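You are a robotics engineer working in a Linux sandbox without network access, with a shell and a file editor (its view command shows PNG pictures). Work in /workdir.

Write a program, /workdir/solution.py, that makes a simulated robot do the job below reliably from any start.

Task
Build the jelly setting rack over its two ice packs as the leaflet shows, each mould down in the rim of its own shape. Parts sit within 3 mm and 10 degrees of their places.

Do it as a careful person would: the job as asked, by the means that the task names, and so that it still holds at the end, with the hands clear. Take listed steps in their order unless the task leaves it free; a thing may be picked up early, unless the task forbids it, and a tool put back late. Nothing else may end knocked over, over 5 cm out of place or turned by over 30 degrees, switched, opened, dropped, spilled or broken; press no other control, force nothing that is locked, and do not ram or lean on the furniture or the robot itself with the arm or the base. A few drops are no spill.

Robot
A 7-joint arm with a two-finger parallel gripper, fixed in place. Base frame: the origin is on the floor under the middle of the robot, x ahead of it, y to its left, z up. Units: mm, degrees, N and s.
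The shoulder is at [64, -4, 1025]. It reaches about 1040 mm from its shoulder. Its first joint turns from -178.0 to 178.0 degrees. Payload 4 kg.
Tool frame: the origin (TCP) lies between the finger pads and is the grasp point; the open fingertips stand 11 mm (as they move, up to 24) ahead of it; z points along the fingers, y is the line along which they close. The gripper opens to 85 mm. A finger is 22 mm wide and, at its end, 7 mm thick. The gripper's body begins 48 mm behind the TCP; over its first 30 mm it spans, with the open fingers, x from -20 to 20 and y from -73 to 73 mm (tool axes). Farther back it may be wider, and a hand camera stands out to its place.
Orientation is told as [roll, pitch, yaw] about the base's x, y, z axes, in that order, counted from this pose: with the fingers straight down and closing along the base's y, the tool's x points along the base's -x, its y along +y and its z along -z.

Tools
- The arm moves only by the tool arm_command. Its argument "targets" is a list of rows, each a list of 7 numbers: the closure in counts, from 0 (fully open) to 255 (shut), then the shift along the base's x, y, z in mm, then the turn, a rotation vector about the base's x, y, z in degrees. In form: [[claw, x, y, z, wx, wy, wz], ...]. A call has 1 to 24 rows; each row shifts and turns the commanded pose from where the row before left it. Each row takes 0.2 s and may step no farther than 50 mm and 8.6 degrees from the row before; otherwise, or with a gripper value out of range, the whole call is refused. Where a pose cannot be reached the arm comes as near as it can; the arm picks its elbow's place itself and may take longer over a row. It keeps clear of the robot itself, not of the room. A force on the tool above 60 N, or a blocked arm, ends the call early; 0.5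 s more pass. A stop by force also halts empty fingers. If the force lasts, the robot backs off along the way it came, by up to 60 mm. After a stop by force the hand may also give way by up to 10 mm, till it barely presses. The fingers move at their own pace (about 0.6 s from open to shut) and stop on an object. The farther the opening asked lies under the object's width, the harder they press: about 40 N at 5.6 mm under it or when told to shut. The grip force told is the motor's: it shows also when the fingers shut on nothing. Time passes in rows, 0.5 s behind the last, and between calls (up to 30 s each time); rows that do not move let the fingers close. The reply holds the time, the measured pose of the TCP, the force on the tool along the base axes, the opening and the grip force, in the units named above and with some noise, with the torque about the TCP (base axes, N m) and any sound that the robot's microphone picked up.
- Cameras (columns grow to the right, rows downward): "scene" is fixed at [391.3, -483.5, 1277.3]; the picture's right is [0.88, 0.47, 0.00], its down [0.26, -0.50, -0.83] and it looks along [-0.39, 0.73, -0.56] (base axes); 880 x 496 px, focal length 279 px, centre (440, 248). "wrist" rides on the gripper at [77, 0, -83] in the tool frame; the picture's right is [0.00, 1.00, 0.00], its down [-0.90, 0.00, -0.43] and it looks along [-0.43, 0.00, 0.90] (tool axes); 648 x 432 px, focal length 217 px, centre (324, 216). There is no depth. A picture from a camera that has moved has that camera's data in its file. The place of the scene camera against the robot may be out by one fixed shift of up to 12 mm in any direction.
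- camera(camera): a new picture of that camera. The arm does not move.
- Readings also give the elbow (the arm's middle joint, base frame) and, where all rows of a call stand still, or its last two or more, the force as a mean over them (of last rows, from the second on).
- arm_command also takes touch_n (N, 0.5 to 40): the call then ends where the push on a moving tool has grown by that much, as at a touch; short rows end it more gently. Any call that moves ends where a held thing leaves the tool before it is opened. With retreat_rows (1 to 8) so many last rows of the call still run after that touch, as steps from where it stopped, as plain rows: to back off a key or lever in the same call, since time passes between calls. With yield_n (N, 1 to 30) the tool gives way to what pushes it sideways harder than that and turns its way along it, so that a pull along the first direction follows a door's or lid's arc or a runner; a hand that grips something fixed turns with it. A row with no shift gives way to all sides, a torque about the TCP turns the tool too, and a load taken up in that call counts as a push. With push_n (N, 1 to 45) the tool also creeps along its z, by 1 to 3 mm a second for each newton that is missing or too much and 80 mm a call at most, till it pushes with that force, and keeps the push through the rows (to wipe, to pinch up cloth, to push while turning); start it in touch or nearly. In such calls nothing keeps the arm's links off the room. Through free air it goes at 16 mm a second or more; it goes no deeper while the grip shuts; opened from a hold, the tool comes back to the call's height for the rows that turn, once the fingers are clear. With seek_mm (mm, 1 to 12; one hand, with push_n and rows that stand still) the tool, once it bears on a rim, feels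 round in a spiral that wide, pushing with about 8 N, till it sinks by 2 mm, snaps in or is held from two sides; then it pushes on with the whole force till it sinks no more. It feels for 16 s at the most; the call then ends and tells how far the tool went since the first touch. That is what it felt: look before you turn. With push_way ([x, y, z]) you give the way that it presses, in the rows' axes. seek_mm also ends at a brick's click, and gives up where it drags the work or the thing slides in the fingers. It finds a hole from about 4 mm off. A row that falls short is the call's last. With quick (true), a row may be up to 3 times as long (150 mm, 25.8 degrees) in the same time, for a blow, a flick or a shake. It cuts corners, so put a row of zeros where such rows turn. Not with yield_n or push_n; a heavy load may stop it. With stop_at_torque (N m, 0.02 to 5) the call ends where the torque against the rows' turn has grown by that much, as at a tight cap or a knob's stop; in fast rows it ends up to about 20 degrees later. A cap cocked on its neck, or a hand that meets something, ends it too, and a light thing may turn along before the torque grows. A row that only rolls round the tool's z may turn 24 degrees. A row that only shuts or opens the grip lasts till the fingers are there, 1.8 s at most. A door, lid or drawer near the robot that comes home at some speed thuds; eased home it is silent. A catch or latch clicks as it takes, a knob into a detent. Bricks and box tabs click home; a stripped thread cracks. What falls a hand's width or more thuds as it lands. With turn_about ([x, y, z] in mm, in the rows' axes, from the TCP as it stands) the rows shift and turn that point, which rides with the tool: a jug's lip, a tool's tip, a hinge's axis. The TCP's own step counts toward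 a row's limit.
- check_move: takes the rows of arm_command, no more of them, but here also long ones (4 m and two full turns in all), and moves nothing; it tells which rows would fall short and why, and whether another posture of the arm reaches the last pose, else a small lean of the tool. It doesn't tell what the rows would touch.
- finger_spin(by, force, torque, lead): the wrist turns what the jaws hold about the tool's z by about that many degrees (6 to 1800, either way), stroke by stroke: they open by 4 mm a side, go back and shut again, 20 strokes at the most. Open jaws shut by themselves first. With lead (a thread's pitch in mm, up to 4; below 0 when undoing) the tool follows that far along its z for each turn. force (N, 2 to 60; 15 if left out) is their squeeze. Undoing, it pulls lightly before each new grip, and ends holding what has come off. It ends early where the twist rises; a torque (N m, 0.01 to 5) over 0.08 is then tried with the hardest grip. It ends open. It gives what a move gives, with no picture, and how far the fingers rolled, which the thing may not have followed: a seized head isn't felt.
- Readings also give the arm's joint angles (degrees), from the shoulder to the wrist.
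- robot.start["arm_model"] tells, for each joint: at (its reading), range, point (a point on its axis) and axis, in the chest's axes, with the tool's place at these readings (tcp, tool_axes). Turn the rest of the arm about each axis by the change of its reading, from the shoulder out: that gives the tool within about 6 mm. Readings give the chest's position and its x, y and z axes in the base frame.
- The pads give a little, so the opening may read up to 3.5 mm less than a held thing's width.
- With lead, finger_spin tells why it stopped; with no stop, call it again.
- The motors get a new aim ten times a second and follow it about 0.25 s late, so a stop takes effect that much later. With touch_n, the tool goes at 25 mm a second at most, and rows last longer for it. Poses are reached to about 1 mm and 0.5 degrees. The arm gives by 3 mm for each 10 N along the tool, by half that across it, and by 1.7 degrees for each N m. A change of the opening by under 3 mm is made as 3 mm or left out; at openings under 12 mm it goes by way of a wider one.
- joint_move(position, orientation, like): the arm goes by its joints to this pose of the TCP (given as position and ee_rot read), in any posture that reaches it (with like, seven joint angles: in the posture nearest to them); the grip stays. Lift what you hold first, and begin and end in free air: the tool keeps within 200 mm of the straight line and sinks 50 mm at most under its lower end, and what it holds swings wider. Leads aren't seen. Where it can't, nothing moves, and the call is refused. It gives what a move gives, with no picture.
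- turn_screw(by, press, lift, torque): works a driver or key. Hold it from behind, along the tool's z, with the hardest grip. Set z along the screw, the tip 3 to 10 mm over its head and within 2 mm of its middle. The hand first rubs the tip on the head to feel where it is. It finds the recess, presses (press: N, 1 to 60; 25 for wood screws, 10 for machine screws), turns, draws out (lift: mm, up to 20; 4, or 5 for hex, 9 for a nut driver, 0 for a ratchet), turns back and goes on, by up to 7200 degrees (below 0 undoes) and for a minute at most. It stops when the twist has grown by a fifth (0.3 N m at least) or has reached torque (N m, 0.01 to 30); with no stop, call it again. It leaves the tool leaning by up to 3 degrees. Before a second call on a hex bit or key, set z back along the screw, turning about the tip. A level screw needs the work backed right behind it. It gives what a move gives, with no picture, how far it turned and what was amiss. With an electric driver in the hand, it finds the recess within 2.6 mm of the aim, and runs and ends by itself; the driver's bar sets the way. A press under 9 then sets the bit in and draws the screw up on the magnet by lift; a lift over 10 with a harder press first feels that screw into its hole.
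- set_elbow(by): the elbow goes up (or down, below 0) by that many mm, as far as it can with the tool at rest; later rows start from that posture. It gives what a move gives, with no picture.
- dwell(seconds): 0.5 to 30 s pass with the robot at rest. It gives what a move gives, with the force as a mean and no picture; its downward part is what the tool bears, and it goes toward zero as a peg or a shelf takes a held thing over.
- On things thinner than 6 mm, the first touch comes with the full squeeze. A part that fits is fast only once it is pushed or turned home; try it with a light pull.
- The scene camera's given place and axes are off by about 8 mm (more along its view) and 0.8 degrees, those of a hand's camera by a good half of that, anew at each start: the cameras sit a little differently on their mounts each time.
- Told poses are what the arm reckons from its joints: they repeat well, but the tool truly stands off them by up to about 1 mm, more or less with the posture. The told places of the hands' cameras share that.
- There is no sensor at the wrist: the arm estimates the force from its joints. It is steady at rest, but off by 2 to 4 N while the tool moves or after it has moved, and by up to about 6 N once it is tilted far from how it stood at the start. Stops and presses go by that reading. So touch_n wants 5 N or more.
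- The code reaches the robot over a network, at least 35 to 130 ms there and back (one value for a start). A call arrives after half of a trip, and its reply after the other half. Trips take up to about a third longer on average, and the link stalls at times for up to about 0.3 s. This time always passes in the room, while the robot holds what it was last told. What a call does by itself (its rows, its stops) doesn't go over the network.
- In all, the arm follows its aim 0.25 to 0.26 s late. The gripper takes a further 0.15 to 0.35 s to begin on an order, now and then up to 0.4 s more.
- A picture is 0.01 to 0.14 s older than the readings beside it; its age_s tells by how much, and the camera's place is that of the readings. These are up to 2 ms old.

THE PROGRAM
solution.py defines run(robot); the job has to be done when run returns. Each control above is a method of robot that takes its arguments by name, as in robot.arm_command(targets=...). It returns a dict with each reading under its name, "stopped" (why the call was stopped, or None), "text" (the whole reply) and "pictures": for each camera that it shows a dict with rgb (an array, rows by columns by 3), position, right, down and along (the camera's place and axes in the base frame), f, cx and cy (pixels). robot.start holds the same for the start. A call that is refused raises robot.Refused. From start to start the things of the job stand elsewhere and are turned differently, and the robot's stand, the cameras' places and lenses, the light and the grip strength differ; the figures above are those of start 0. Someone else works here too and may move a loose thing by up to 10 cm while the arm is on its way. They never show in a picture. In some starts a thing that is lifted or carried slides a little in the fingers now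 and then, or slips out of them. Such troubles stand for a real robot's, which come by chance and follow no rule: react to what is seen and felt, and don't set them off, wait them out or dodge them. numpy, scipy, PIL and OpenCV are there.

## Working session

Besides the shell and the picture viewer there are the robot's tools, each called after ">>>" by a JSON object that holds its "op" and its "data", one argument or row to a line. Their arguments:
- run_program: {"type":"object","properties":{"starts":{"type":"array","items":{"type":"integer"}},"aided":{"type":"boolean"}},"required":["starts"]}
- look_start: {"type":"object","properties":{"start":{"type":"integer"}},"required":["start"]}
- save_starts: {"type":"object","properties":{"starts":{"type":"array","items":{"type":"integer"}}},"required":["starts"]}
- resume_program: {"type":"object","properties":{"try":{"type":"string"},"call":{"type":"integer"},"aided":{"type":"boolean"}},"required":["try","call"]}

Start 0 reads:
time: 0.0
position: [344.6, 305.0, 1074.0]
ee_rot: [0.0, 0.0, 0.1]
contact_force: [0.0, 0.0, 0.0]
torque: [0.0, 0.0, 0.0]
gripper_width: 85.2
finger_force: 0.0
joint angles: [44.5, 14.7, -3.0, 84.2, 0.8, 81.1, 132.5]
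elbow: [140.0, 70.9, 1432.1]
chest position: [0.0, 0.2, 1024.6]
chest axes: [[1.0, 0.0004, 0.0], [-0.0004, 1.0, 0.0], [0.0, 0.0, 1.0]]
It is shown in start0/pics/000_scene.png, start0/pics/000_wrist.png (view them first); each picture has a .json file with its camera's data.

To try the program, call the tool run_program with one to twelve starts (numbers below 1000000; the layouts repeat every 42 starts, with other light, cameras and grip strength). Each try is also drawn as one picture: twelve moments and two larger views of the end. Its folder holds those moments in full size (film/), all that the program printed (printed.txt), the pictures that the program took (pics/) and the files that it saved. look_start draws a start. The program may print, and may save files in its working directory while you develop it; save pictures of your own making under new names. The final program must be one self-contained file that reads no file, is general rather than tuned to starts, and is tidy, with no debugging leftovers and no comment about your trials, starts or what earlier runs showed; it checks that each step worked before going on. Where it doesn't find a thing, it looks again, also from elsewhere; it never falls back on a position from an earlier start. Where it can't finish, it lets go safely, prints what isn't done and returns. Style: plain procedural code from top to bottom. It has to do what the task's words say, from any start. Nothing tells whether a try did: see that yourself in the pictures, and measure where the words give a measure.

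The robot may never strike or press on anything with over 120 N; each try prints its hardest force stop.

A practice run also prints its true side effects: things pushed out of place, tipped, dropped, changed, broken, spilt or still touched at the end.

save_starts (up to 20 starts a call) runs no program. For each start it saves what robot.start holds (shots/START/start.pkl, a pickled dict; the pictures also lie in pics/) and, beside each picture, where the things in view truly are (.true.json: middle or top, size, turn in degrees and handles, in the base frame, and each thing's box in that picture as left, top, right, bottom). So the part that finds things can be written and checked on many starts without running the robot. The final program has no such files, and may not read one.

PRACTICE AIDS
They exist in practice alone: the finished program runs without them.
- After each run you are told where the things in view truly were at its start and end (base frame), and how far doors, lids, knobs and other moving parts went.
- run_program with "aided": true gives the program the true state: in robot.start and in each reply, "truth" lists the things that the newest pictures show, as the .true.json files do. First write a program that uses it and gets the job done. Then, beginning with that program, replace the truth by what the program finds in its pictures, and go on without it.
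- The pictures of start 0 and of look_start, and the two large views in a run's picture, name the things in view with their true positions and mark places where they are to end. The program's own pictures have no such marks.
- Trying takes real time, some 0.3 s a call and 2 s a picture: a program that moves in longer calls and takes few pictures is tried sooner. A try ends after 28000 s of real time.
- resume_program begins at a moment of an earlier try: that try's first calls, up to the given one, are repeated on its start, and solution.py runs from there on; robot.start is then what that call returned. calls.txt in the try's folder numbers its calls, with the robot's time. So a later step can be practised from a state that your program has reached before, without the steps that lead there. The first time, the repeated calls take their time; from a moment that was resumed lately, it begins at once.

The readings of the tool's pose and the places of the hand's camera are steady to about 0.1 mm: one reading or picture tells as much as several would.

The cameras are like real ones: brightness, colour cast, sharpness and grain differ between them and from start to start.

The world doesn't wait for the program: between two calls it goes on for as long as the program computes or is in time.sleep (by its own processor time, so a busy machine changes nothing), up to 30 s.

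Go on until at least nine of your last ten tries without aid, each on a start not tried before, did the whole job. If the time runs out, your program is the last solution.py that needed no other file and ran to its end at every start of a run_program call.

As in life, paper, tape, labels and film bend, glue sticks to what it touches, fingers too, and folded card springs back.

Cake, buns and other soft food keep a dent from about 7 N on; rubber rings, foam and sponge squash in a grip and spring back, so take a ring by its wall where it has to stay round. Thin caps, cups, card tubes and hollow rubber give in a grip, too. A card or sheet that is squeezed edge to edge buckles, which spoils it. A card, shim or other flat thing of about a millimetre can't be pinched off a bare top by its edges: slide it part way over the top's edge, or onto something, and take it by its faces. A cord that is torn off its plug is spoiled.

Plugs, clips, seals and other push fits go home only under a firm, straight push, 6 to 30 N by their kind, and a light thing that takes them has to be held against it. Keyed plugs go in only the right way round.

```bash
cd /workdir; ls -laR . | head -50; cat start0/pics/*.json; nproc; free -g; python3 -V
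```

```text
.:
total 16
drwxr-xr-x  4 agent agent 4096 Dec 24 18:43 .
drwxr-xr-x 22 root  root  4096 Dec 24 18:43 ..
drwxr-xr-x  2 agent agent 4096 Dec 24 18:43 pics
drwxr-xr-x  3 agent agent 4096 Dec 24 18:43 start0

./pics:
total 8
drwxr-xr-x 2 agent agent 4096 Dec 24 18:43 .
drwxr-xr-x 4 agent agent 4096 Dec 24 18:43 ..

./start0:
total 12
drwxr-xr-x 3 agent agent 4096 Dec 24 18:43 .
drwxr-xr-x 4 agent agent 4096 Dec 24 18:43 ..
drwxr-xr-x 2 agent agent 4096 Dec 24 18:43 pics

./start0/pics:
total 1184
drwxr-xr-x 2 agent agent   4096 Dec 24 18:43 .
drwxr-xr-x 3 agent agent   4096 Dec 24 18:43 ..
-rw-r--r-- 1 agent agent    195 Jan  1  1970 000_scene.json
-rw-r--r-- 1 agent agent 794698 Jan  1  1970 000_scene.png
-rw-r--r-- 1 agent agent    193 Jan  1  1970 000_wrist.json
-rw-r--r-- 1 agent agent 394595 Jan  1  1970 000_wrist.png
{"position": [391.3, -483.5, 1277.3], "right": [0.8846, 0.4664, 0.0], "down": [0.2624, -0.4976, -0.8267], "along": [-0.3856, 0.7313, -0.5626], "f": 278.6, "cx": 440.0, "cy": 248.0, "age_s": 0.02}{"position": [267.7, 304.3, 1157.1], "right": [-0.0023, 1.0, 0.0008], "down": [0.9022, 0.0018, 0.4314], "along": [0.4314, 0.0018, -0.9022], "f": 217.1, "cx": 324.0, "cy": 216.0, "age_s": 0.044}2
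               total        used        free      shared  buff/cache   available
Mem:               3           0           3           0           0           3
Swap:              0           0           0
Python 3.13.15
```

View /workdir/start0/pics/000_scene.png

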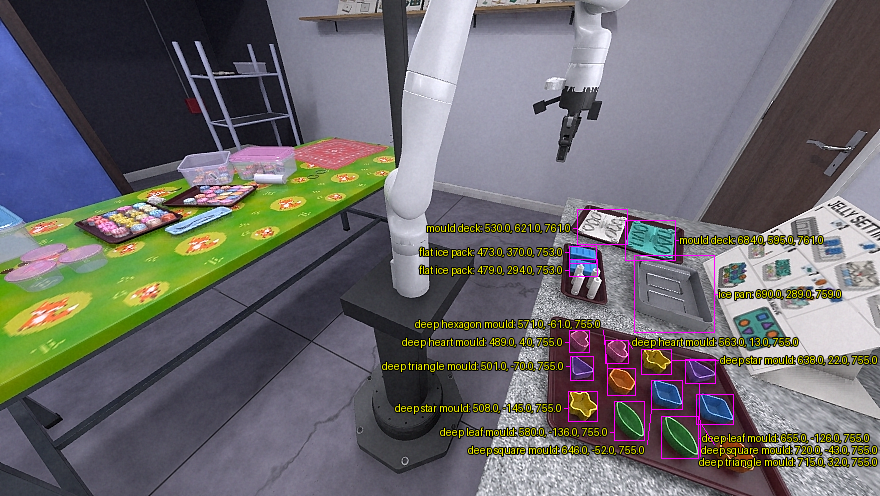

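View /workdir/start0/pics/000_wrist.png

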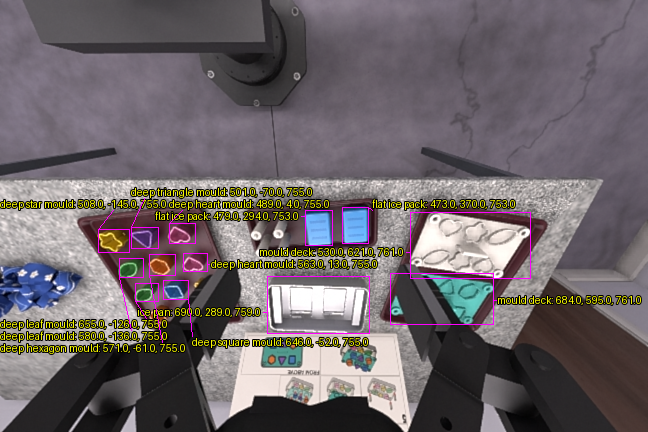

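>>> {"op": "save_starts", "data": {
  "starts": [0,1,2,3,4,5,6,7,8,9,10,11,12,13,14,15,16,17,18,19]
}}

```text
shots/0: start.pkl, pics/000_scene.true.json, pics/000_wrist.true.json
shots/1: start.pkl, pics/000_scene.true.json, pics/000_wrist.true.json
shots/2: start.pkl, pics/000_scene.true.json, pics/000_wrist.true.json
shots/3: start.pkl, pics/000_scene.true.json, pics/000_wrist.true.json
shots/4: start.pkl, pics/000_scene.true.json, pics/000_wrist.true.json
shots/5: start.pkl, pics/000_scene.true.json, pics/000_wrist.true.json
shots/6: start.pkl, pics/000_scene.true.json, pics/000_wrist.true.json
shots/7: start.pkl, pics/000_scene.true.json, pics/000_wrist.true.json
shots/8: start.pkl, pics/000_scene.true.json, pics/000_wrist.true.json
shots/9: start.pkl, pics/000_scene.true.json, pics/000_wrist.true.json
shots/10: start.pkl, pics/000_scene.true.json, pics/000_wrist.true.json
shots/11: start.pkl, pics/000_scene.true.json, pics/000_wrist.true.json
shots/12: start.pkl, pics/000_scene.true.json, pics/000_wrist.true.json
shots/13: start.pkl, pics/000_scene.true.json, pics/000_wrist.true.json
shots/14: start.pkl, pics/000_scene.true.json, pics/000_wrist.true.json
shots/15: start.pkl, pics/000_scene.true.json, pics/000_wrist.true.json
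shots/16: start.pkl, pics/000_scene.true.json, pics/000_wrist.true.json
shots/17: start.pkl, pics/000_scene.true.json, pics/000_wrist.true.json
shots/18: start.pkl, pics/000_scene.true.json, pics/000_wrist.true.json
shots/19: start.pkl, pics/000_scene.true.json, pics/000_wrist.true.json
```

>>> {"op": "look_start", "data": {
  "start": 1
}}

```text
time: 0.0
position: [418.3, 190.6, 1032.4]
ee_rot: [0.0, 0.0, 0.1]
contact_force: [0.0, 0.0, 0.0]
torque: [0.0, 0.0, 0.0]
gripper_width: 85.0
finger_force: 0.1
joint angles: [-0.1, 18.3, -37.9, 91.3, 11.6, 74.4, 140.6]
elbow: [188.0, -7.0, 1424.8]
chest position: [0.0, -0.2, 1024.7]
chest axes: [[1.0, 0.0004, 0.0], [-0.0004, 1.0, 0.0], [0.0, 0.0, 1.0]]
pictures: runs/002_start1/pics/000_scene.png, runs/002_start1/pics/000_wrist.png
```

```bash
cd /workdir; ls shots/0 shots/0/pics; cat shots/0/pics/000_scene.true.json; echo; python3 -c "
import pickle
s=pickle.load(open('shots/0/start.pkl','rb'))
for k,v in s.items():
    if k=='pictures':
        for c,p in v.items(): print(c,{a:(b if a!='rgb' else b.shape) for a,b in p.items()})
    else: print(k,v)
"; pip list 2>/dev/null
```

```text
shots/0:
pics
start.pkl

shots/0/pics:
000_scene.json
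000_scene.png
000_scene.true.json
000_wrist.json
000_wrist.png
000_wrist.true.json
{"time_s": 0.0, "things": [{"name": "ice pan", "centre": [690.0, 289.0, 759.0], "size": [234.0, 149.0, 38.0], "yaw": -92.0, "tilt": 0, "foot_top_z": [740.0, 778.0], "box": [634, 255, 714, 332]}, {"name": "flat ice pack", "centre": [473.0, 370.0, 753.0], "size": [50.0, 75.0, 20.0], "yaw": -85.0, "tilt": 0, "foot_top_z": [743.0, 763.0], "box": [569, 246, 596, 263]}, {"name": "flat ice pack", "centre": [479.0, 294.0, 753.0], "size": [50.0, 75.0, 20.0], "yaw": -85.0, "tilt": 0, "foot_top_z": [743.0, 763.0], "box": [569, 259, 597, 276]}, {"name": "mould deck", "centre": [530.0, 621.0, 761.0], "size": [220.0, 135.0, 36.0], "yaw": -100.0, "tilt": 0, "foot_top_z": [743.0, 779.0], "box": [577, 209, 627, 244]}, {"name": "deep heart mould", "centre": [563.0, 13.0, 755.0], "size": [44.0, 36.0, 24.0], "yaw": -83.0, "tilt": 0, "foot_top_z": [743.0, 767.0], "box": [605, 340, 628, 363]}, {"name": "deep heart mould", "centre": [489.0, 4.0, 755.0], "size": [44.0, 36.0, 24.0], "yaw": -83.0, "tilt": 0, "foot_top_z": [743.0, 767.0], "box": [569, 330, 589, 352]}, {"name": "deep star mould", "centre": [508.0, -145.0, 755.0], "size": [46.0, 44.0, 24.0], "yaw": -83.0, "tilt": 0, "foot_top_z": [743.0, 767.0], "box": [568, 391, 597, 421]}, {"name": "deep star mould", "centre": [638.0, 22.0, 755.0], "size": [46.0, 44.0, 24.0], "yaw": -83.0, "tilt": 0, "foot_top_z": [743.0, 767.0], "box": [641, 349, 671, 374]}, {"name": "deep leaf mould", "centre": [655.0, -126.0, 755.0], "size": [51.0, 36.0, 24.0], "yaw": -83.0, "tilt": 0, "foot_top_z": [743.0, 767.0], "box": [661, 416, 698, 458]}, {"name": "deep leaf mould", "centre": [580.0, -136.0, 755.0], "size": [51.0, 36.0, 24.0], "yaw": -83.0, "tilt": 0, "foot_top_z": [743.0,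 767.0], "box": [614, 401, 644, 440]}, {"name": "mould deck", "centre": [684.0, 595.0, 761.0], "size": [220.0, 135.0, 36.0], "yaw": -100.0, "tilt": 0, "foot_top_z": [743.0, 779.0], "box": [625, 220, 675, 260]}, {"name": "deep square mould", "centre": [720.0, -43.0, 755.0], "size": [38.0, 38.0, 24.0], "yaw": -83.0, "tilt": 0, "foot_top_z": [743.0, 767.0], "box": [696, 394, 733, 424]}, {"name": "deep square mould", "centre": [646.0, -52.0, 755.0], "size": [38.0, 38.0, 24.0], "yaw": -83.0, "tilt": 0, "foot_top_z": [743.0, 767.0], "box": [651, 380, 682, 409]}, {"name": "deep triangle mould", "centre": [501.0, -70.0, 755.0], "size": [43.0, 39.0, 24.0], "yaw": -83.0, "tilt": 0, "foot_top_z": [743.0, 767.0], "box": [570, 356, 593, 380]}, {"name": "deep triangle mould", "centre": [715.0, 32.0, 755.0], "size": [43.0, 39.0, 24.0], "yaw": -83.0, "tilt": 0, "foot_top_z": [743.0, 767.0], "box": [685, 359, 715, 383]}, {"name": "deep hexagon mould", "centre": [571.0, -61.0, 755.0], "size": [39.0, 44.0, 24.0], "yaw": -83.0, "tilt": 0, "foot_top_z": [743.0, 767.0], "box": [607, 368, 635, 395]}]}
stopped None
text time: 0.0
position: [344.6, 305.0, 1074.0]
ee_rot: [0.0, 0.0, 0.1]
contact_force: [0.0, 0.0, 0.0]
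torque: [0.0, 0.0, 0.0]
gripper_width: 85.2
finger_force: 0.0
joint angles: [44.5, 14.7, -3.0, 84.2, 0.8, 81.1, 132.5]
elbow: [140.0, 70.9, 1432.1]
chest position: [0.0, 0.2, 1024.6]
chest axes: [[1.0, 0.0004, 0.0], [-0.0004, 1.0, 0.0], [0.0, 0.0, 1.0]]
time 0.0
position [344.6, 305.0, 1074.0]
ee_rot [0.0, 0.0, 0.1]
contact_force [0.0, 0.0, 0.0]
torque [0.0, 0.0, 0.0]
gripper_width 85.2
finger_force 0.0
joint angles [44.5, 14.7, -3.0, 84.2, 0.8, 81.1, 132.5]
elbow [140.0, 70.9, 1432.1]
chest position [0.0, 0.2, 1024.6]
chest axes [[1.0, 0.0004, 0.0], [-0.0004, 1.0, 0.0], [0.0, 0.0, 1.0]]
scene {'position': array([ 391.3, -483.5, 1277.3]), 'right': array([0.8846, 0.4664, 0.    ]), 'down': array([ 0.2624, -0.4976, -0.8267]), 'along': array([-0.3856,  0.7313, -0.5626]), 'f': 278.6, 'cx': 440.0, 'cy': 248.0, 'age_s': 0.02, 'rgb': (496, 880, 3)}
wrist {'position': array([ 267.7,  304.3, 1157.1]), 'right': array([-2.3e-03,  1.0e+00,  8.0e-04]), 'down': array([0.9022, 0.0018, 0.4314]), 'along': array([ 0.4314,  0.0018, -0.9022]), 'f': 217.1, 'cx': 324.0, 'cy': 216.0, 'age_s': 0.044, 'rgb': (432, 648, 3)}
arm_model {'at': [44.5, 14.72, -3.05, 84.17, 0.81, 81.09, 132.48], 'range': [[-175.0, 175.0], [-126.0, 126.0], [-175.0, 175.0], [2.0, 145.0], [-175.0, 175.0], [-117.0, 117.0], [-175.0, 175.0]], 'point': [[60.0, 0.0, -128.4], [63.8, -3.8, 0.0], [106.4, 29.1, 203.5], [139.8, 70.8, 407.0], [274.0, 227.2, 375.0], [344.5, 304.5, 358.7], [344.5, 304.7, 191.2]], 'axis': [[0.0, 0.0, 1.0], [-0.7009, 0.7133, 0.0], [-0.1812, -0.1781, -0.9672], [-0.7366, 0.6762, 0.0135], [-0.6667, -0.7293, 0.1541], [-0.7381, 0.6747, -0.0004], [-0.0009, -0.0003, 1.0]], 'slides': [False, False, False, False, False, False, False], 'tcp': [344.7, 304.8, 49.2], 'tool_axes': [[-1.0, -0.001, -0.0009], [-0.001, 1.0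, 0.0003], [0.0009, 0.0003, -1.0]]}
```

View /workdir/runs/002_start1/pics/000_scene.png

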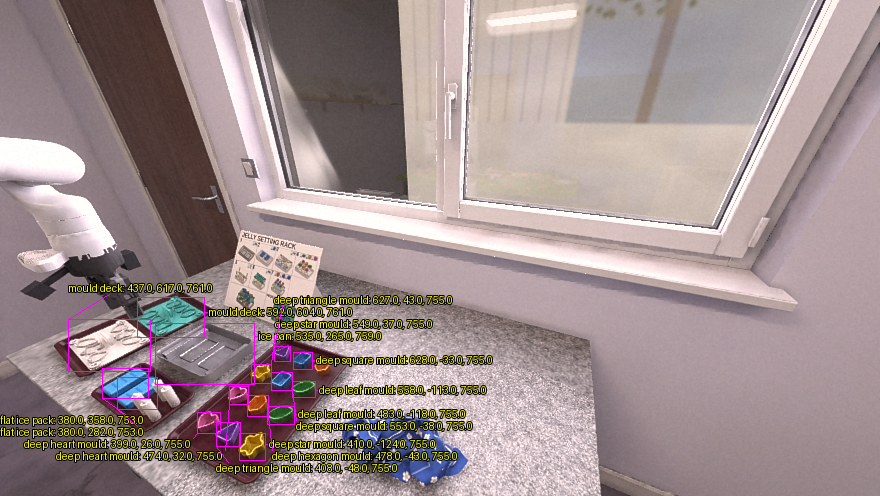

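View /workdir/runs/002_start1/pics/000_wrist.png

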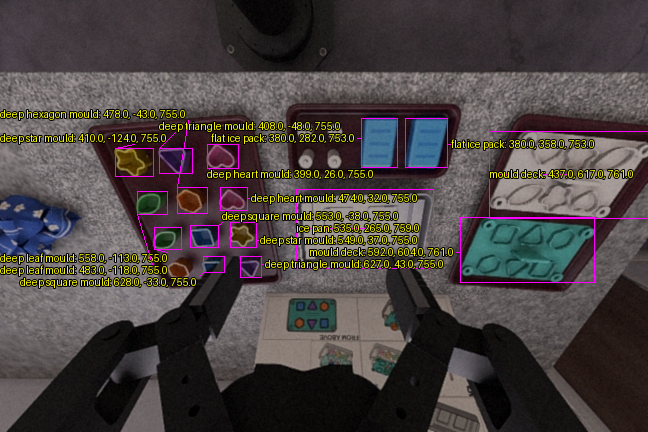

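```bash
cd /workdir; mkdir -p view; cat > mont.py <<'E'
import sys,cv2,numpy as np
def mont(files,out,cols=3,scale=1.0):
    ims=[cv2.imread(f) if isinstance(f,str) else f for f in files]
    ims=[cv2.resize(i,None,fx=scale,fy=scale,interpolation=cv2.INTER_AREA if scale<1 else cv2.INTER_CUBIC) for i in ims]
    h=max(i.shape[0] for i in ims);w=max(i.shape[1] for i in ims)
    rows=(len(ims)+cols-1)//cols
    M=np.zeros((rows*h,cols*w,3),np.uint8)
    for k,i in enumerate(ims):
        M[k//cols*h:k//cols*h+i.shape[0],k%cols*w:k%cols*w+i.shape[1]]=i
    cv2.imwrite(out,M)
if __name__=='__main__':
    mont(sys.argv[4:],sys.argv[1],int(sys.argv[2]),float(sys.argv[3]))
E
python3 mont.py view/a.png 3 1 shots/{2,3,4,5,6,7,8,9,10}/pics/000_wrist.png
python3 - <<'E'
import json,pickle,numpy as np
for s in range(20):
    t={}
    S=pickle.load(open(f'shots/{s}/start.pkl','rb'))
    th=json.load(open(f'shots/{s}/pics/000_scene.true.json'))['things']+json.load(open(f'shots/{s}/pics/000_wrist.true.json'))['things']
    seen=set()
    print(s,S['position'],S['ee_rot'],S['chest position'],S['wrist']['f'],S['scene']['f'],S['scene']['position'])
    m=[]
    for x in th:
        k=(x['name'],tuple(x['centre']))
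        if k in seen: continue
        seen.add(k)
        if x['name'].startswith('deep'): m.append(x)
        else: print('    ',x['name'],x['centre'],x['size'],x['yaw'])
    print('     moulds',len(m),np.mean([x['centre'] for x in m],0).round(),set(x['yaw'] for x in m),set(x['name'].split()[1] for x in m))
E
```

```text
Traceback (most recent call last):
  File "<stdin>", line 7, in <module>
KeyError: 'wrist'
```

View /workdir/view/a.png

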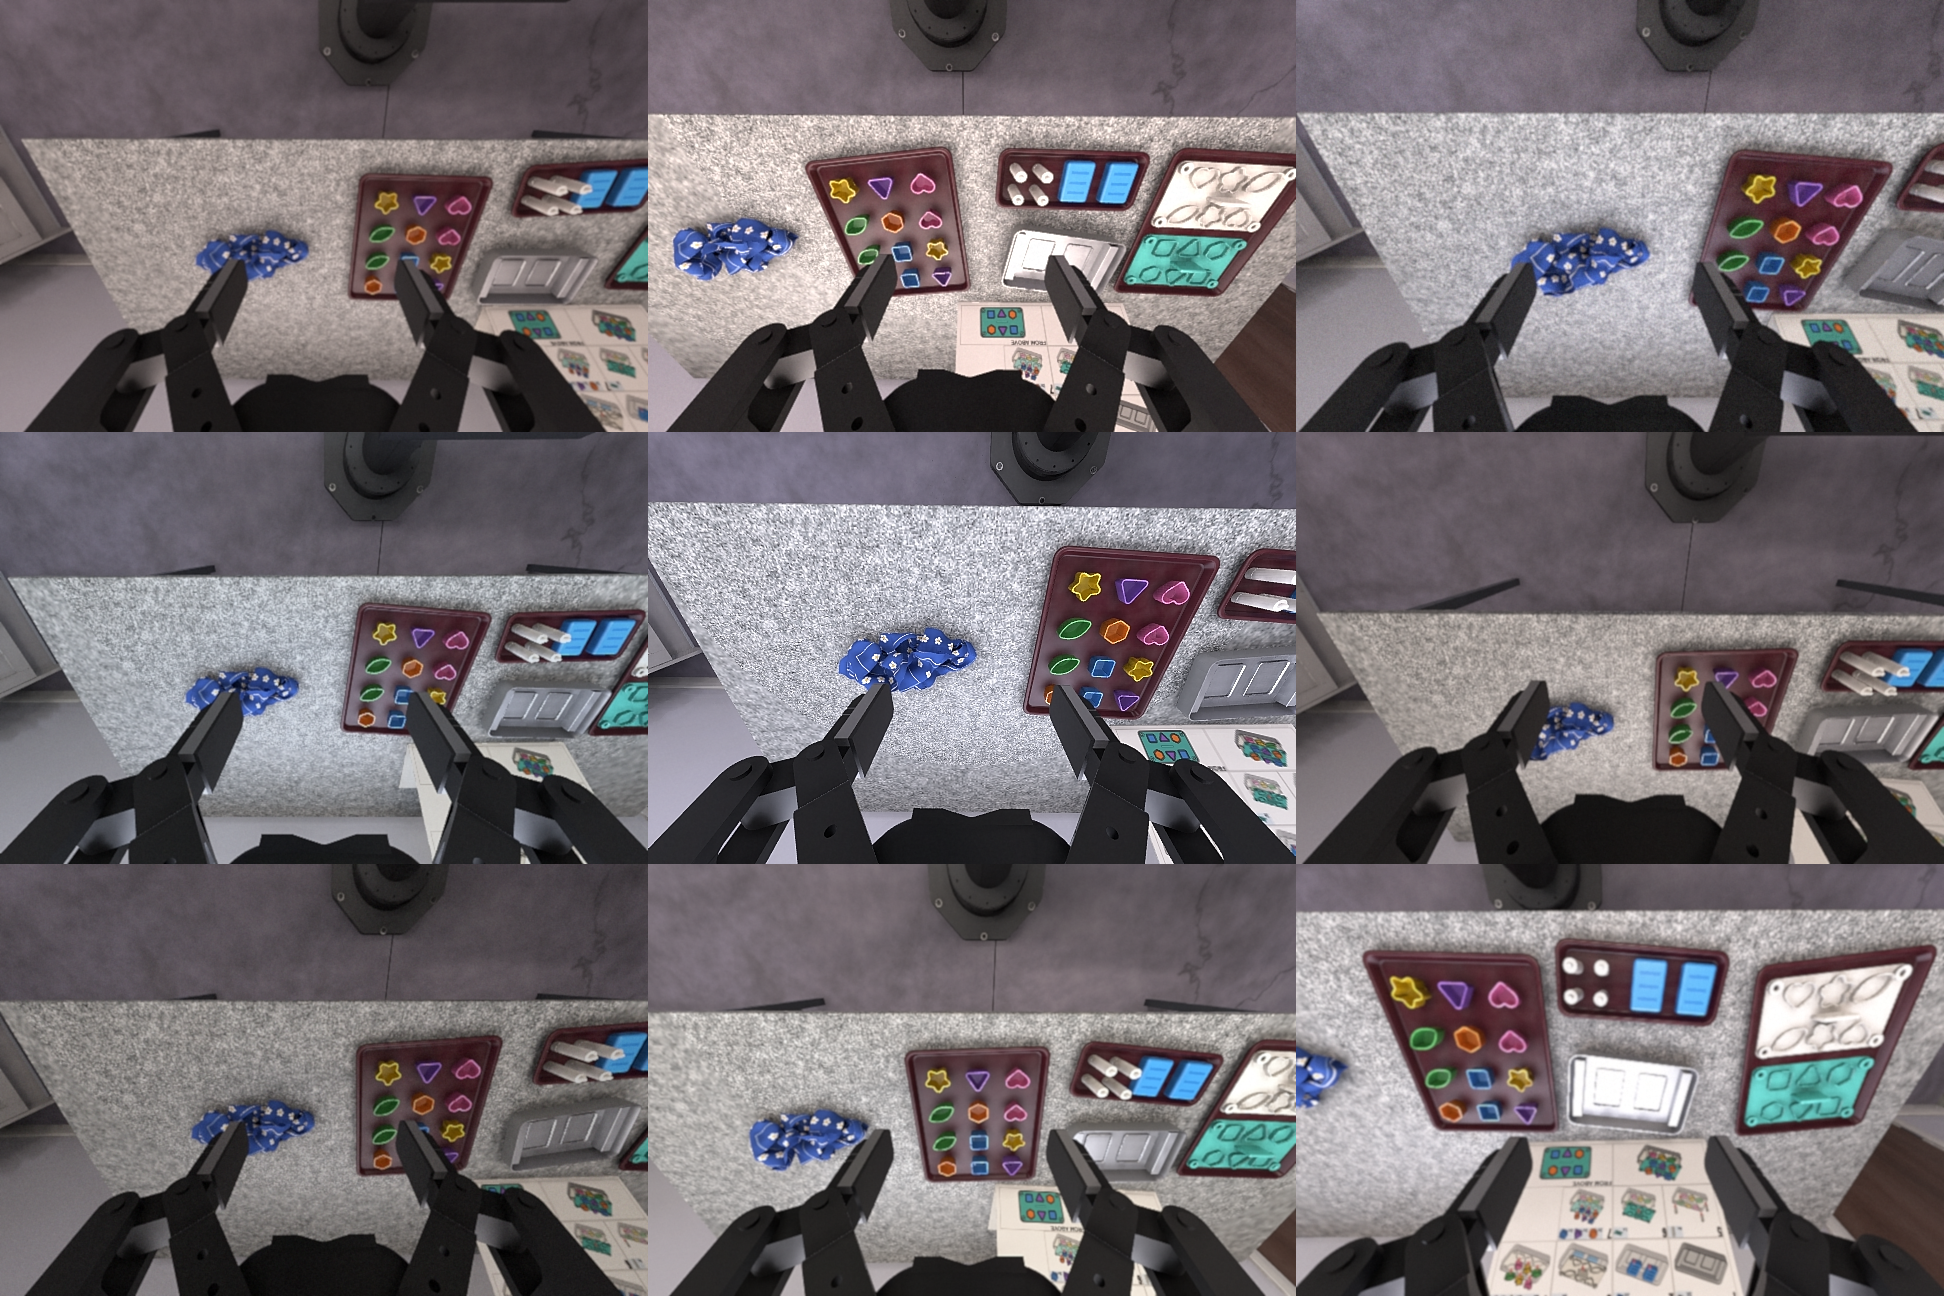

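```bash
cd /workdir; python3 - <<'E'
import json,pickle,numpy as np
for s in range(20):
    t={}
    S=pickle.load(open(f'shots/{s}/start.pkl','rb'))
    P=S['pictures']
    th=json.load(open(f'shots/{s}/pics/000_scene.true.json'))['things']+json.load(open(f'shots/{s}/pics/000_wrist.true.json'))['things']
    seen=set()
    print(s,S['position'],S['ee_rot'],S['chest position'],P['wrist']['f'],(P['wrist']['position']-S['position']).round(1),P['wrist']['along'],P['scene']['f'],P['scene']['position'])
    m=[];o=''
    for x in th:
        k=(x['name'],tuple(x['centre']))
        if k in seen: continue
        seen.add(k)
        if x['name'].startswith('deep'): m.append(x)
        else: o+=' | %s %s %s'%(x['name'][-4:],[int(v) for v in x['centre']],int(x['yaw']))
    print('    ',o,'moulds',len(m),np.mean([x['centre'] for x in m],0).round(),set(x['yaw'] for x in m))
E
python3 -c "
import numpy,scipy,cv2,PIL;print(numpy.__version__,scipy.__version__,cv2.__version__,PIL.__version__)
import matplotlib"
```

```text
0 [344.6, 305.0, 1074.0] [0.0, 0.0, 0.1] [0.0, 0.2, 1024.6] 217.1 [-76.9  -0.7  83.1] [ 0.4314  0.0018 -0.9022] 278.6 [ 391.3 -483.5 1277.3]
      |  pan [690, 289, 759] -92 | pack [473, 370, 753] -85 | pack [479, 294, 753] -85 | deck [530, 621, 761] -100 | deck [684, 595, 761] -100 moulds 11 [599. -51. 755.] {-83.0}
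1 [418.3, 190.6, 1032.4] [0.0, 0.0, 0.1] [0.0, -0.2, 1024.7] 217.1 [-76.8  -0.2  83.2] [ 4.312e-01 -7.000e-04 -9.023e-01] 276.6 [ 238.4 -642.1 1439.9]
      |  pan [535, 265, 759] -88 | pack [380, 358, 753] -90 | pack [380, 282, 753] -90 | deck [437, 617, 761] -95 | deck [592, 604, 761] -95 moulds 11 [506. -34. 755.] {-86.0}
2 [414.7, -198.9, 1088.3] [-0.1, 0.0, 0.0] [0.0, -0.0, 1024.9] 217.1 [-77.4   0.4  83.1] [ 0.4304 -0.002  -0.9026] 265.9 [ 409.4  496.5 1429.9]
      |  pan [694, 302, 759] 90 | pack [468, 419, 753] -86 | pack [473, 343, 753] -86 | deck [496, 652, 761] -92 | deck [652, 647, 761] -92 moulds 11 [605.   9. 755.] {-92.0}
3 [449.7, 94.4, 1058.1] [0.0, 0.1, 0.0] [0.0, -0.1, 1025.0] 217.1 [-76.7   0.3  83. ] [ 4.295e-01  4.000e-04 -9.031e-01] 312.9 [ 234.7  496.6 1273.3]
      |  pan [671, 285, 759] -99 | pack [493, 363, 753] -91 | pack [491, 287, 753] -91 | deck [526, 580, 761] -93 | deck [681, 572, 761] -93 moulds 11 [601. -53. 755.] {-84.0}
4 [458.2, -291.9, 1022.6] [-0.1, 0.0, 0.1] [0.0, -0.0, 1024.8] 217.1 [-77.2  -0.5  83.4] [ 0.4303 -0.0012 -0.9027] 385.2 [  63.9 -637.1 1278. ]
      |  pan [668, 314, 759] -103 | pack [490, 414, 753] -94 | pack [486, 338, 753] -94 | deck [525, 646, 761] -85 | deck [680, 660, 761] -85 moulds 11 [601.  14. 755.] {-94.0}
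5 [401.9, -223.5, 1093.7] [0.0, -0.1, 0.0] [0.1, -0.1, 1024.8] 217.1 [-77.2  -0.6  83.4] [ 4.320e-01  3.000e-04 -9.018e-01] 265.9 [ 227.   488.8 1271.8]
      |  pan [686, 295, 759] -92 | pack [500, 366, 753] -89 | pack [501, 290, 753] -89 | deck [528, 584, 761] -88 | deck [684, 590, 761] -88 moulds 11 [598. -30. 755.] {-95.0}
6 [457.9, -292.6, 1044.5] [0.0, 0.0, 0.0] [0.1, -0.2, 1024.8] 217.1 [-77.    0.3  82.9] [ 0.4313  0.0014 -0.9022] 265.9 [  67.6  646.  1276.6]
      |  pan [632, 273, 759] -84 | pack [454, 364, 753] -93 | pack [449, 288, 753] -93 | deck [441, 605, 761] -91 | deck [597, 603, 761] -91 moulds 11 [551. -30. 755.] {-93.0}
7 [391.1, -316.6, 1035.9] [0.0, 0.1, 0.0] [-0.1, 0.0, 1024.8] 217.1 [-77.2   0.4  83.2] [ 4.284e-01  7.000e-04 -9.037e-01] 321.2 [ 226.   634.8 1274.5]
      |  pan [701, 218, 759] -86 | pack [530, 308, 753] -90 | pack [530, 232, 753] -90 | deck [571, 518, 761] -87 | deck [727, 527, 761] -87 moulds 11 [ 654. -104.  755.] {-88.0}
8 [473.4, -267.3, 1051.9] [0.0, 0.0, 0.1] [0.0, 0.0, 1024.7] 217.1 [-76.7   0.4  83. ] [ 0.4305 -0.0021 -0.9027] 271.4 [  63.5  486.6 1278.1]
      |  pan [712, 272, 759] -79 | pack [516, 369, 753] -85 | pack [522, 294, 753] -85 | deck [587, 612, 761] -93 | deck [743, 604, 761] -93 moulds 11 [655. -53. 755.] {-86.0}
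9 [456.0, -58.8, 1051.2] [0.1, 0.0, -0.1] [-0.0, -0.1, 1024.8] 217.1 [-76.6  -0.4  83. ] [ 4.306e-01  8.000e-04 -9.025e-01] 265.9 [  68.8  501.8 1277.9]
      |  pan [730, 272, 759] -89 | pack [553, 361, 753] -96 | pack [545, 286, 753] -96 | deck [568, 583, 761] -92 | deck [724, 576, 761] -92 moulds 11 [650. -36. 755.] {-88.0}
10 [444.3, 289.7, 1064.9] [0.1, -0.1, 0.0] [-0.1, 0.0, 1024.7] 217.1 [-77.    0.5  83.1] [ 0.4314  0.0014 -0.9022] 378.0 [  63.7  640.  1275.3]
      |  pan [576, 311, 759] -98 | pack [388, 413, 753] -94 | pack [383, 337, 753] -94 | deck [430, 651, 761] -84 | deck [585, 668, 761] -84 moulds 11 [494.  37. 755.] {-91.0}
11 [299.6, 349.3, 1014.4] [0.1, 0.0, 0.1] [0.0, 0.0, 1024.7] 217.1 [-77.   -1.   83.1] [ 0.4316  0.0029 -0.902 ] 265.9 [ 400.3  491.7 1269.1]
      |  pan [643, 337, 759] -79 | pack [457, 419, 753] -94 | pack [452, 343, 753] -94 | deck [472, 668, 761] -93 | deck [627, 660, 761] -93 moulds 11 [546.  22. 755.] {-93.0}
12 [502.5, -207.1, 1017.2] [0.0, -0.1, -0.1] [-0.0, 0.1, 1024.6] 217.1 [-76.6   0.7  82.7] [ 0.4328 -0.001  -0.9015] 360.2 [  68.1 -488.5 1283.3]
      |  pan [597, 325, 759] -91 | pack [413, 418, 753] -88 | pack [416, 342, 753] -88 | deck [491, 670, 761] -91 | deck [647, 668, 761] -91 moulds 11 [552.  18. 755.] {-93.0}
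13 [536.9, -85.4, 1040.4] [0.0, -0.1, 0.1] [-0.1, 0.1, 1024.7] 217.1 [-76.4   0.3  82.7] [ 0.432   0.0014 -0.9019] 300.1 [ 237.2  498.9 1435.6]
      |  pan [627, 175, 759] -77 | pack [439, 261, 753] -87 | pack [443, 185, 753] -87 | deck [458, 505, 761] -93 | deck [614, 496, 761] -93 moulds 11 [ 550. -158.  755.] {-89.0}
14 [407.4, -335.0, 1024.2] [0.0, 0.0, 0.1] [0.1, 0.2, 1024.7] 217.1 [-77.3  -0.6  83.1] [ 4.302e-01  2.000e-04 -9.028e-01] 323.2 [  53.6 -485.2 1273.5]
      |  pan [622, 235, 759] -109 | pack [423, 310, 753] -89 | pack [425, 234, 753] -89 | deck [488, 565, 761] -90 | deck [644, 565, 761] -90 moulds 11 [550. -87. 755.] {-94.0}
15 [408.8, -210.2, 1093.7] [0.0, 0.0, 0.0] [0.1, -0.1, 1024.8] 217.1 [-77.2  -0.1  83.1] [ 4.330e-01  3.000e-04 -9.014e-01] 265.9 [  58.6  483.1 1278.1]
      |  pan [622, 215, 759] -105 | pack [410, 317, 753] -84 | pack [418, 242, 753] -84 | deck [472, 548, 761] -91 | deck [628, 546, 761] -91 moulds 11 [560. -67. 755.] {-92.0}
16 [442.5, -125.2, 1044.8] [0.0, 0.0, 0.0] [-0.1, -0.0, 1024.7] 217.1 [-76.5   0.4  83. ] [ 4.303e-01  3.000e-04 -9.027e-01] 390.1 [  55.5 -482.  1277.6]
      |  pan [691, 180, 759] -84 | pack [508, 259, 753] -87 | pack [512, 183, 753] -87 | deck [572, 465, 761] -90 | deck [728, 464, 761] -90 moulds 11 [ 649. -156.  755.] {-85.0}
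17 [410.6, -246.5, 1095.4] [0.0, 0.0, 0.0] [-0.1, -0.1, 1024.8] 217.1 [-76.4  -0.1  83.2] [ 0.4313 -0.0011 -0.9022] 345.3 [  60.3 -637.2 1434.6]
      |  pan [564, 342, 759] -90 | pack [379, 413, 753] -89 | pack [379, 337, 753] -89 | deck [398, 644, 761] -94 | deck [554, 634, 761] -94 moulds 11 [518.  15. 755.] {-90.0}
18 [453.2, -299.4, 1084.7] [0.0, -0.1, 0.0] [0.1, 0.1, 1024.9] 217.1 [-76.6  -0.6  82.9] [ 4.316e-01 -9.000e-04 -9.021e-01] 265.9 [ 414.3  641.3 1434.9]
      |  pan [749, 204, 759] -99 | pack [559, 318, 753] -95 | pack [552, 242, 753] -95 | deck [541, 524, 761] -91 | deck [697, 521, 761] -91 moulds 11 [663. -97. 755.] {-87.0}
19 [543.2, 9.7, 997.9] [0.0, 0.0, 0.1] [0.0, 0.0, 1024.9] 217.1 [-77.    0.5  83.1] [ 4.294e-01  7.000e-04 -9.031e-01] 402.6 [ 229.4  639.7 1432.3]
      |  pan [701, 206, 759] -92 | pack [500, 317, 753] -90 | pack [500, 241, 753] -90 | deck [491, 536, 761] -91 | deck [647, 532, 761] -91 moulds 11 [617. -89. 755.] {-90.0}
2.3.5 1.16.1 4.12.0 12.3.0Traceback (most recent call last):
  File "<string>", line 3, in <module>
    import matplotlib
ModuleNotFoundError: No module named 'matplotlib'
```

```bash
cd /workdir; python3 - <<'E'
import cv2
a=cv2.imread('shots/0/pics/000_scene.png')[180:496,520:880]
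b=cv2.imread('shots/10/pics/000_wrist.png')[60:432,140:520]
from mont import mont
mont([a,b],'view/a.png',2,2.5)
E
cat shots/10/pics/000_wrist.json
```

```text
{"position": [367.3, 290.2, 1148.0], "right": [0.0015, 1.0, 0.0022], "down": [0.9022, -0.0022, 0.4314], "along": [0.4314, 0.0014, -0.9022], "f": 217.1, "cx": 324.0, "cy": 216.0, "age_s": 0.043}
```

View /workdir/view/a.png

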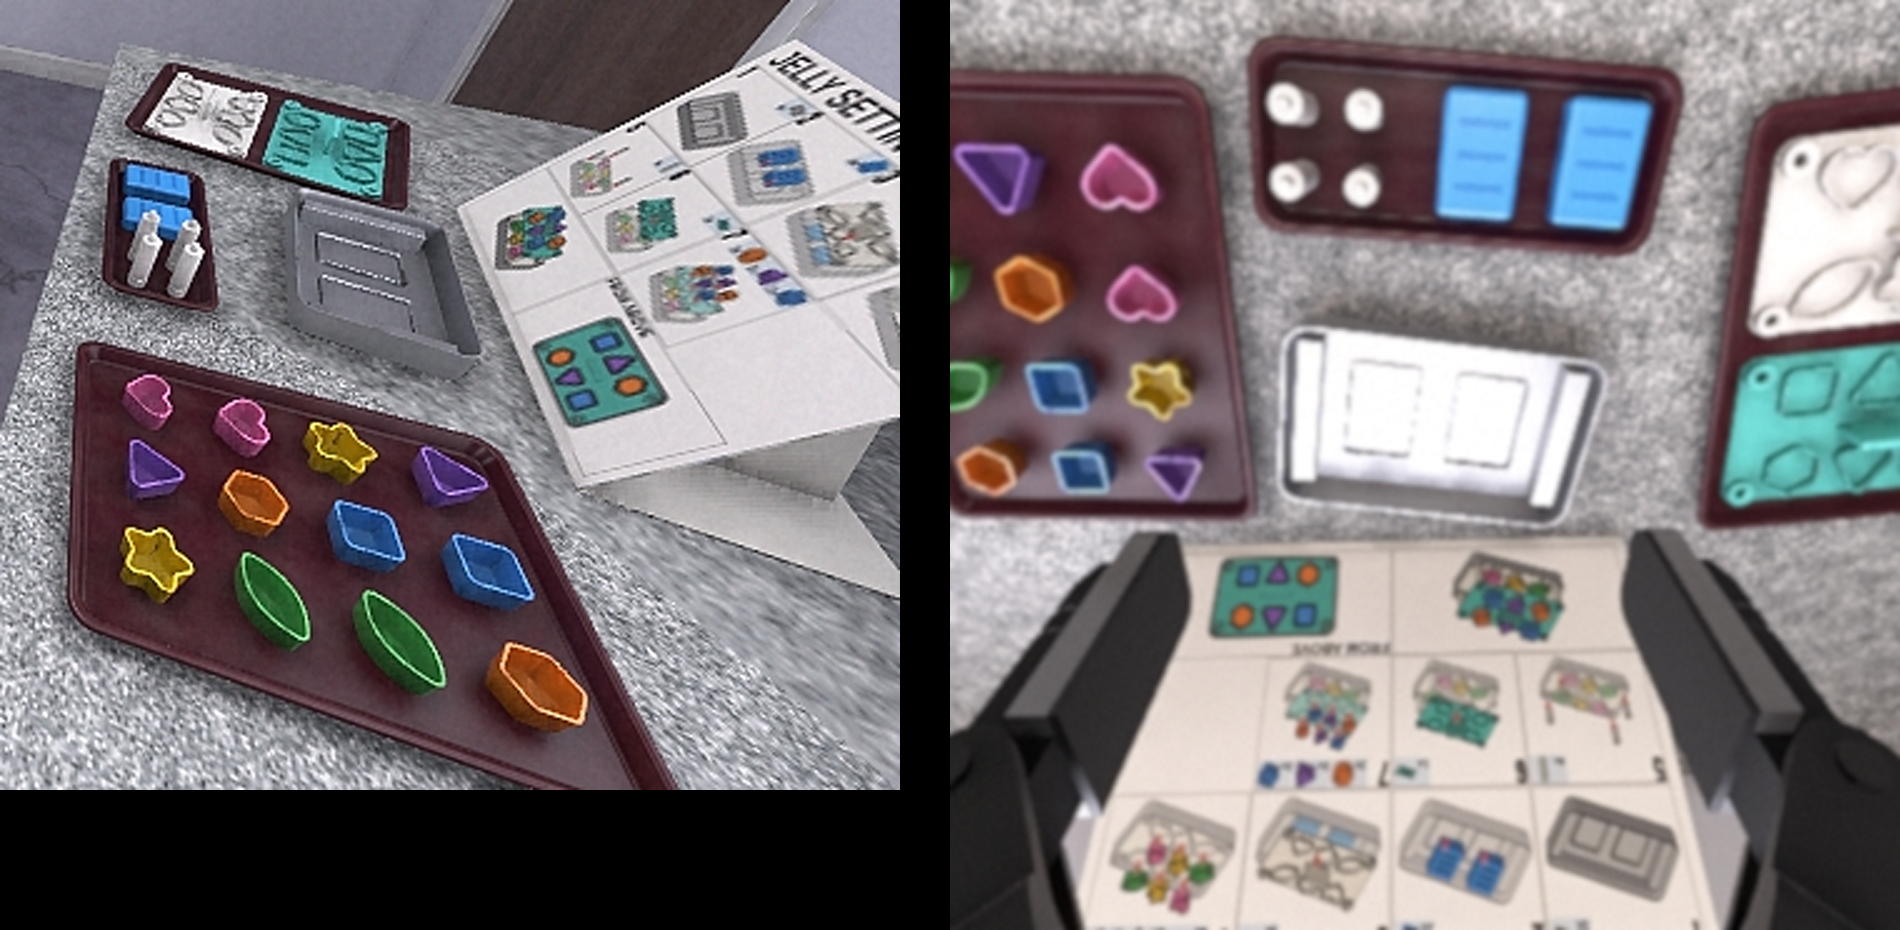

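```bash
cd /workdir; cat > geo.py <<'E'
import json,numpy as np,cv2
def load(p):
    c=json.load(open(p+'.json')); c={k:(np.array(v,float) if isinstance(v,list) else v) for k,v in c.items()}
    c['rgb']=cv2.imread(p+'.png')[:,:,::-1].copy(); return c
def ray(c,u,v):
    d=c['along']+c['right']*(u-c['cx'])/c['f']+c['down']*(v-c['cy'])/c['f']; return d/np.linalg.norm(d)
def onz(c,u,v,z):
    d=ray(c,u,v); return c['position']+d*(z-c['position'][2])/d[2]
def tri(obs):
    A=np.zeros((3,3));b=np.zeros(3)
    for c,u,v in obs:
        d=ray(c,u,v);M=np.eye(3)-np.outer(d,d);A+=M;b+=M@c['position']
    return np.linalg.solve(A,b)
def proj(c,P):
    d=np.asarray(P,float)-c['position']; z=d@c['along']
    return np.stack([c['cx']+c['f']*(d@c['right'])/z,c['cy']+c['f']*(d@c['down'])/z],-1)
E
python3 - <<'E'
from geo import *
s=load('shots/0/pics/000_scene');w=load('shots/0/pics/000_wrist')
print(tri([(s,704,263),(w,402,334)]),tri([(s,753,375),(w,243,333)]))
for z in (900,950,1000): print(onz(s,840,196,z))
E
cat > lib0.py <<'E'
import numpy as np
from scipy.spatial.transform import Rotation as Rot
R0=np.diag([-1.,1.,-1.])
S={}
def note(r):
    S['r']=r; return r
def init(robot):
    r=robot.start; S['p']=np.array(r['position'],float); S['R']=Rot.from_euler('xyz',r['ee_rot'],degrees=True); S['g']=0; S['r']=r
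def go(robot,p,rpy=(0,0,0),g=None,step=45,**kw):
    if g is not None: S['g']=g
    R=Rot.from_euler('xyz',rpy,degrees=True)
    d=np.array(p,float)-S['p']; w=np.degrees((R*S['R'].inv()).as_rotvec())
    n=max(1,int(np.ceil(max(np.linalg.norm(d)/step,np.linalg.norm(w)/8))))
    rows=[[S['g'],*map(float,d/n),*map(float,w/n)]]*n
    while rows:
        r=robot.arm_command(targets=rows[:24],**kw); rows=rows[24:]
    S['p']=np.array(p,float);S['R']=R
    print('go',np.round(p,1),rpy,'->',r['position'],r['ee_rot'],r['stopped'],r['contact_force'],r['gripper_width'],list(r['pictures']))
    return note(r)
def camat(robot,c,rpy):
    R=Rot.from_euler('xyz',rpy,degrees=True).as_matrix()@R0
    r=go(robot,np.array(c,float)-R@np.array([77,0,-83.]),rpy)
    return r
E
cat lib0.py > solution.py; cat >> solution.py <<'E'
def run(robot):
    init(robot)
    r=camat(robot,(560,290,1100),(0,-30,0)); print(r['text'])
    r=robot.camera(camera='wrist'); print(r['text'])
    r=camat(robot,(690,290,1060),(0,-45,0)); r=robot.camera(camera='wrist')
    r=camat(robot,(690,290,1000),(0,0,0)); r=robot.camera(camera='wrist')
    for c in [(600,-50,1000),(480,290,1000),(530,620,980),(680,600,980)]:
        r=camat(robot,c,(0,20,0)); r=robot.camera(camera='wrist')
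E
```

```text
[801.43243623 513.82671353 758.51526629] [798.26943475  87.20764899 762.19622299]
[1163.35706339  896.89793665  900.        ]
[1061.04364391  713.96685573  950.        ]
[ 958.73022443  531.0357748  1000.        ]
```

```bash
cd /workdir; cat lib0.py > solution.py; cat >> solution.py <<'E'
def run(robot):
    init(robot)
    r=camat(robot,(620,300,1100),(0,-45,0)); print(r['text'])
    r=robot.camera(camera='wrist'); print(r['text'])
    for c in [(795,460,1035),(795,350,1035),(795,250,1035),(795,140,1035),(735,140,950),(735,250,950),(735,350,950),(735,460,950)]:
        r=camat(robot,c,(0,-45,0)); r=robot.camera(camera='wrist')
    r=camat(robot,(640,290,1000),(0,0,0)); r=robot.camera(camera='wrist')
    for c in [(600,-50,1000),(480,290,1000),(530,620,980),(680,600,980)]:
        r=camat(robot,c,(0,15,0)); r=robot.camera(camera='wrist')
E
```

```text
(no output)
```

>>> {"op": "run_program", "data": {
  "starts": [0],
  "aided": true
}}

```text
start 0: the program ran to its end; ended at 31 s after 28 calls; force stops 0; side effects: none; picture: runs/003_start0/film.png
truly, at the start (base frame, mm): ice pan middle [690.0, 289.0, 759.0], turned -92.0 degrees; flat ice pack middle [473.0, 370.0, 753.0], turned -85.0 degrees; flat ice pack middle [479.0, 294.0, 753.0], turned -85.0 degrees; mould deck middle [530.0, 621.0, 761.0], turned -100.0 degrees; deep heart mould middle [563.0, 13.0, 755.0], turned -83.0 degrees; deep heart mould middle [489.0, 4.0, 755.0], turned -83.0 degrees; deep star mould middle [508.0, -145.0, 755.0], turned -83.0 degrees; deep star mould middle [638.0, 22.0, 755.0], turned -83.0 degrees; deep leaf mould middle [655.0, -126.0, 755.0], turned -83.0 degrees; deep leaf mould middle [580.0, -136.0, 755.0], turned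 -83.0 degrees; mould deck middle [684.0, 595.0, 761.0], turned -100.0 degrees; deep square mould middle [720.0, -43.0, 755.0], turned -83.0 degrees; deep square mould middle [646.0, -52.0, 755.0], turned -83.0 degrees; deep triangle mould middle [501.0, -70.0, 755.0], turned -83.0 degrees; deep triangle mould middle [715.0, 32.0, 755.0], turned -83.0 degrees; deep hexagon mould middle [571.0, -61.0, 755.0], turned -83.0 degrees
truly, at the end (base frame, mm): ice pan middle [690.0, 289.0, 759.0], turned -92.0 degrees; flat ice pack middle [473.0, 370.0, 753.0], turned -85.0 degrees; flat ice pack middle [479.0, 294.0, 753.0], turned -85.0 degrees; mould deck middle [530.0, 621.0, 761.0], turned -100.0 degrees; deep heart mould middle [563.0, 13.0, 755.0], turned -83.0 degrees; deep heart mould middle [489.0, 4.0, 755.0], turned -83.0 degrees; deep star mould middle [508.0, -145.0, 755.0], turned -83.0 degrees; deep star mould middle [638.0, 22.0, 755.0], turned -83.0 degrees; deep leaf mould middle [655.0, -126.0, 755.0], turned -83.0 degrees; deep leaf mould middle [580.0, -136.0, 755.0], turned -83.0 degrees; mould deck middle [684.0, 595.0, 761.0], turned -100.0 degrees; deep square mould middle [720.0, -43.0, 755.0], turned -83.0 degrees; deep square mould middle [646.0, -52.0, 755.0], turned -83.0 degrees; deep triangle mould middle [501.0, -70.0, 755.0], turned -83.0 degrees; deep triangle mould middle [715.0, 32.0, 755.0], turned -83.0 degrees; deep hexagon mould middle [571.0, -61.0, 755.0], turned -83.0 degrees
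go [ 733.1  300.  1095.8] (0, -45, 0) -> [733.9, 298.8, 1095.0] [-0.1, -44.9, 0.0] None [-0.6, -0.6, -1.2] 85.2 []
time: 2.6
position: [733.9, 298.8, 1095.0]
ee_rot: [-0.1, -44.9, 0.0]
contact_force: [-0.6, -0.6, -1.2]
torque: [-0.03, -0.25, 0.08]
gripper_width: 85.2
finger_force: 0.0
joint angles: [38.2, 34.2, 9.4, 66.7, 25.4, 42.9, 134.7]
elbow: [250.0, 142.1, 1372.1]
joints allow a turn about the tool's z of: [360.0, -50.0]
chest position: [0.0, 0.2, 1024.6]
chest axes: [[1.0, 0.0, 0.0], [0.0, 1.0, 0.0], [0.0, 0.0, 1.0]]
taken
go [ 908.1  460.  1030.8] (0, -45, 0) -> [844.8, 400.5, 1053.6] [0.2, -45.3, -0.3] None [-0.1, -1.1, -2.3] 85.2 []
go [ 908.1  350.  1030.8] (0, -45, 0) -> [844.8, 292.1, 1051.9] [0.2, -45.3, -0.2] None [1.3, 0.0, -2.1] 85.2 []
go [ 908.1  250.  1030.8] (0, -45, 0) -> [844.8, 191.6, 1053.4] [0.2, -45.4, -0.3] None [0.9, -0.5, -2.1] 85.2 []
go [ 908.1  140.  1030.8] (0, -45, 0) -> [844.5, 81.8, 1053.4] [0.2, -45.4, -0.3] None [0.4, 0.9, -2.8] 85.2 []
go [848.1 140.  945.8] (0, -45, 0) -> [784.8, 80.7, 968.7] [0.2, -45.3, -0.2] None [-0.9, 0.9, -3.8] 85.2 []
go [848.1 250.  945.8] (0, -45, 0) -> [784.9, 191.0, 969.4] [0.1, -45.3, -0.3] None [0.7, -2.2, -2.4] 85.2 []
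go [848.1 350.  945.8] (0, -45, 0) -> [785.5, 290.3, 969.5] [0.3, -45.3, -0.3] None [0.1, 1.1, -2.3] 85.2 []
go [848.1 460.  945.8] (0, -45, 0) -> [784.9, 400.2, 969.0] [0.2, -45.3, -0.3] None [-2.3, -0.7, -1.5] 85.2 []
go [717. 290. 917.] (0, 0, 0) -> [653.3, 231.5, 940.1] [0.4, -0.3, 0.1] None [-1.2, -2.6, -1.2] 85.2 []
go [652.9 -50.  899.9] (0, 15, 0) -> [589.3, -106.7, 923.3] [0.2, 14.8, 0.2] None [1.3, -1.7, -1.0] 85.2 []
go [532.9 290.  899.9] (0, 15, 0) -> [470.0, 231.0, 923.0] [0.3, 14.8, 0.2] None [2.4, 0.0, -1.0] 85.2 []
go [582.9 620.  879.9] (0, 15, 0) -> [506.7, 482.3, 907.5] [0.3, 14.7, 0.2] None [0.8, -2.0, -1.0] 85.2 []
go [732.9 600.  879.9] (0, 15, 0) -> [508.2, 481.5, 907.5] [0.4, 14.6, 0.2] None [0.1, -1.3, -1.1] 85.2 []
```

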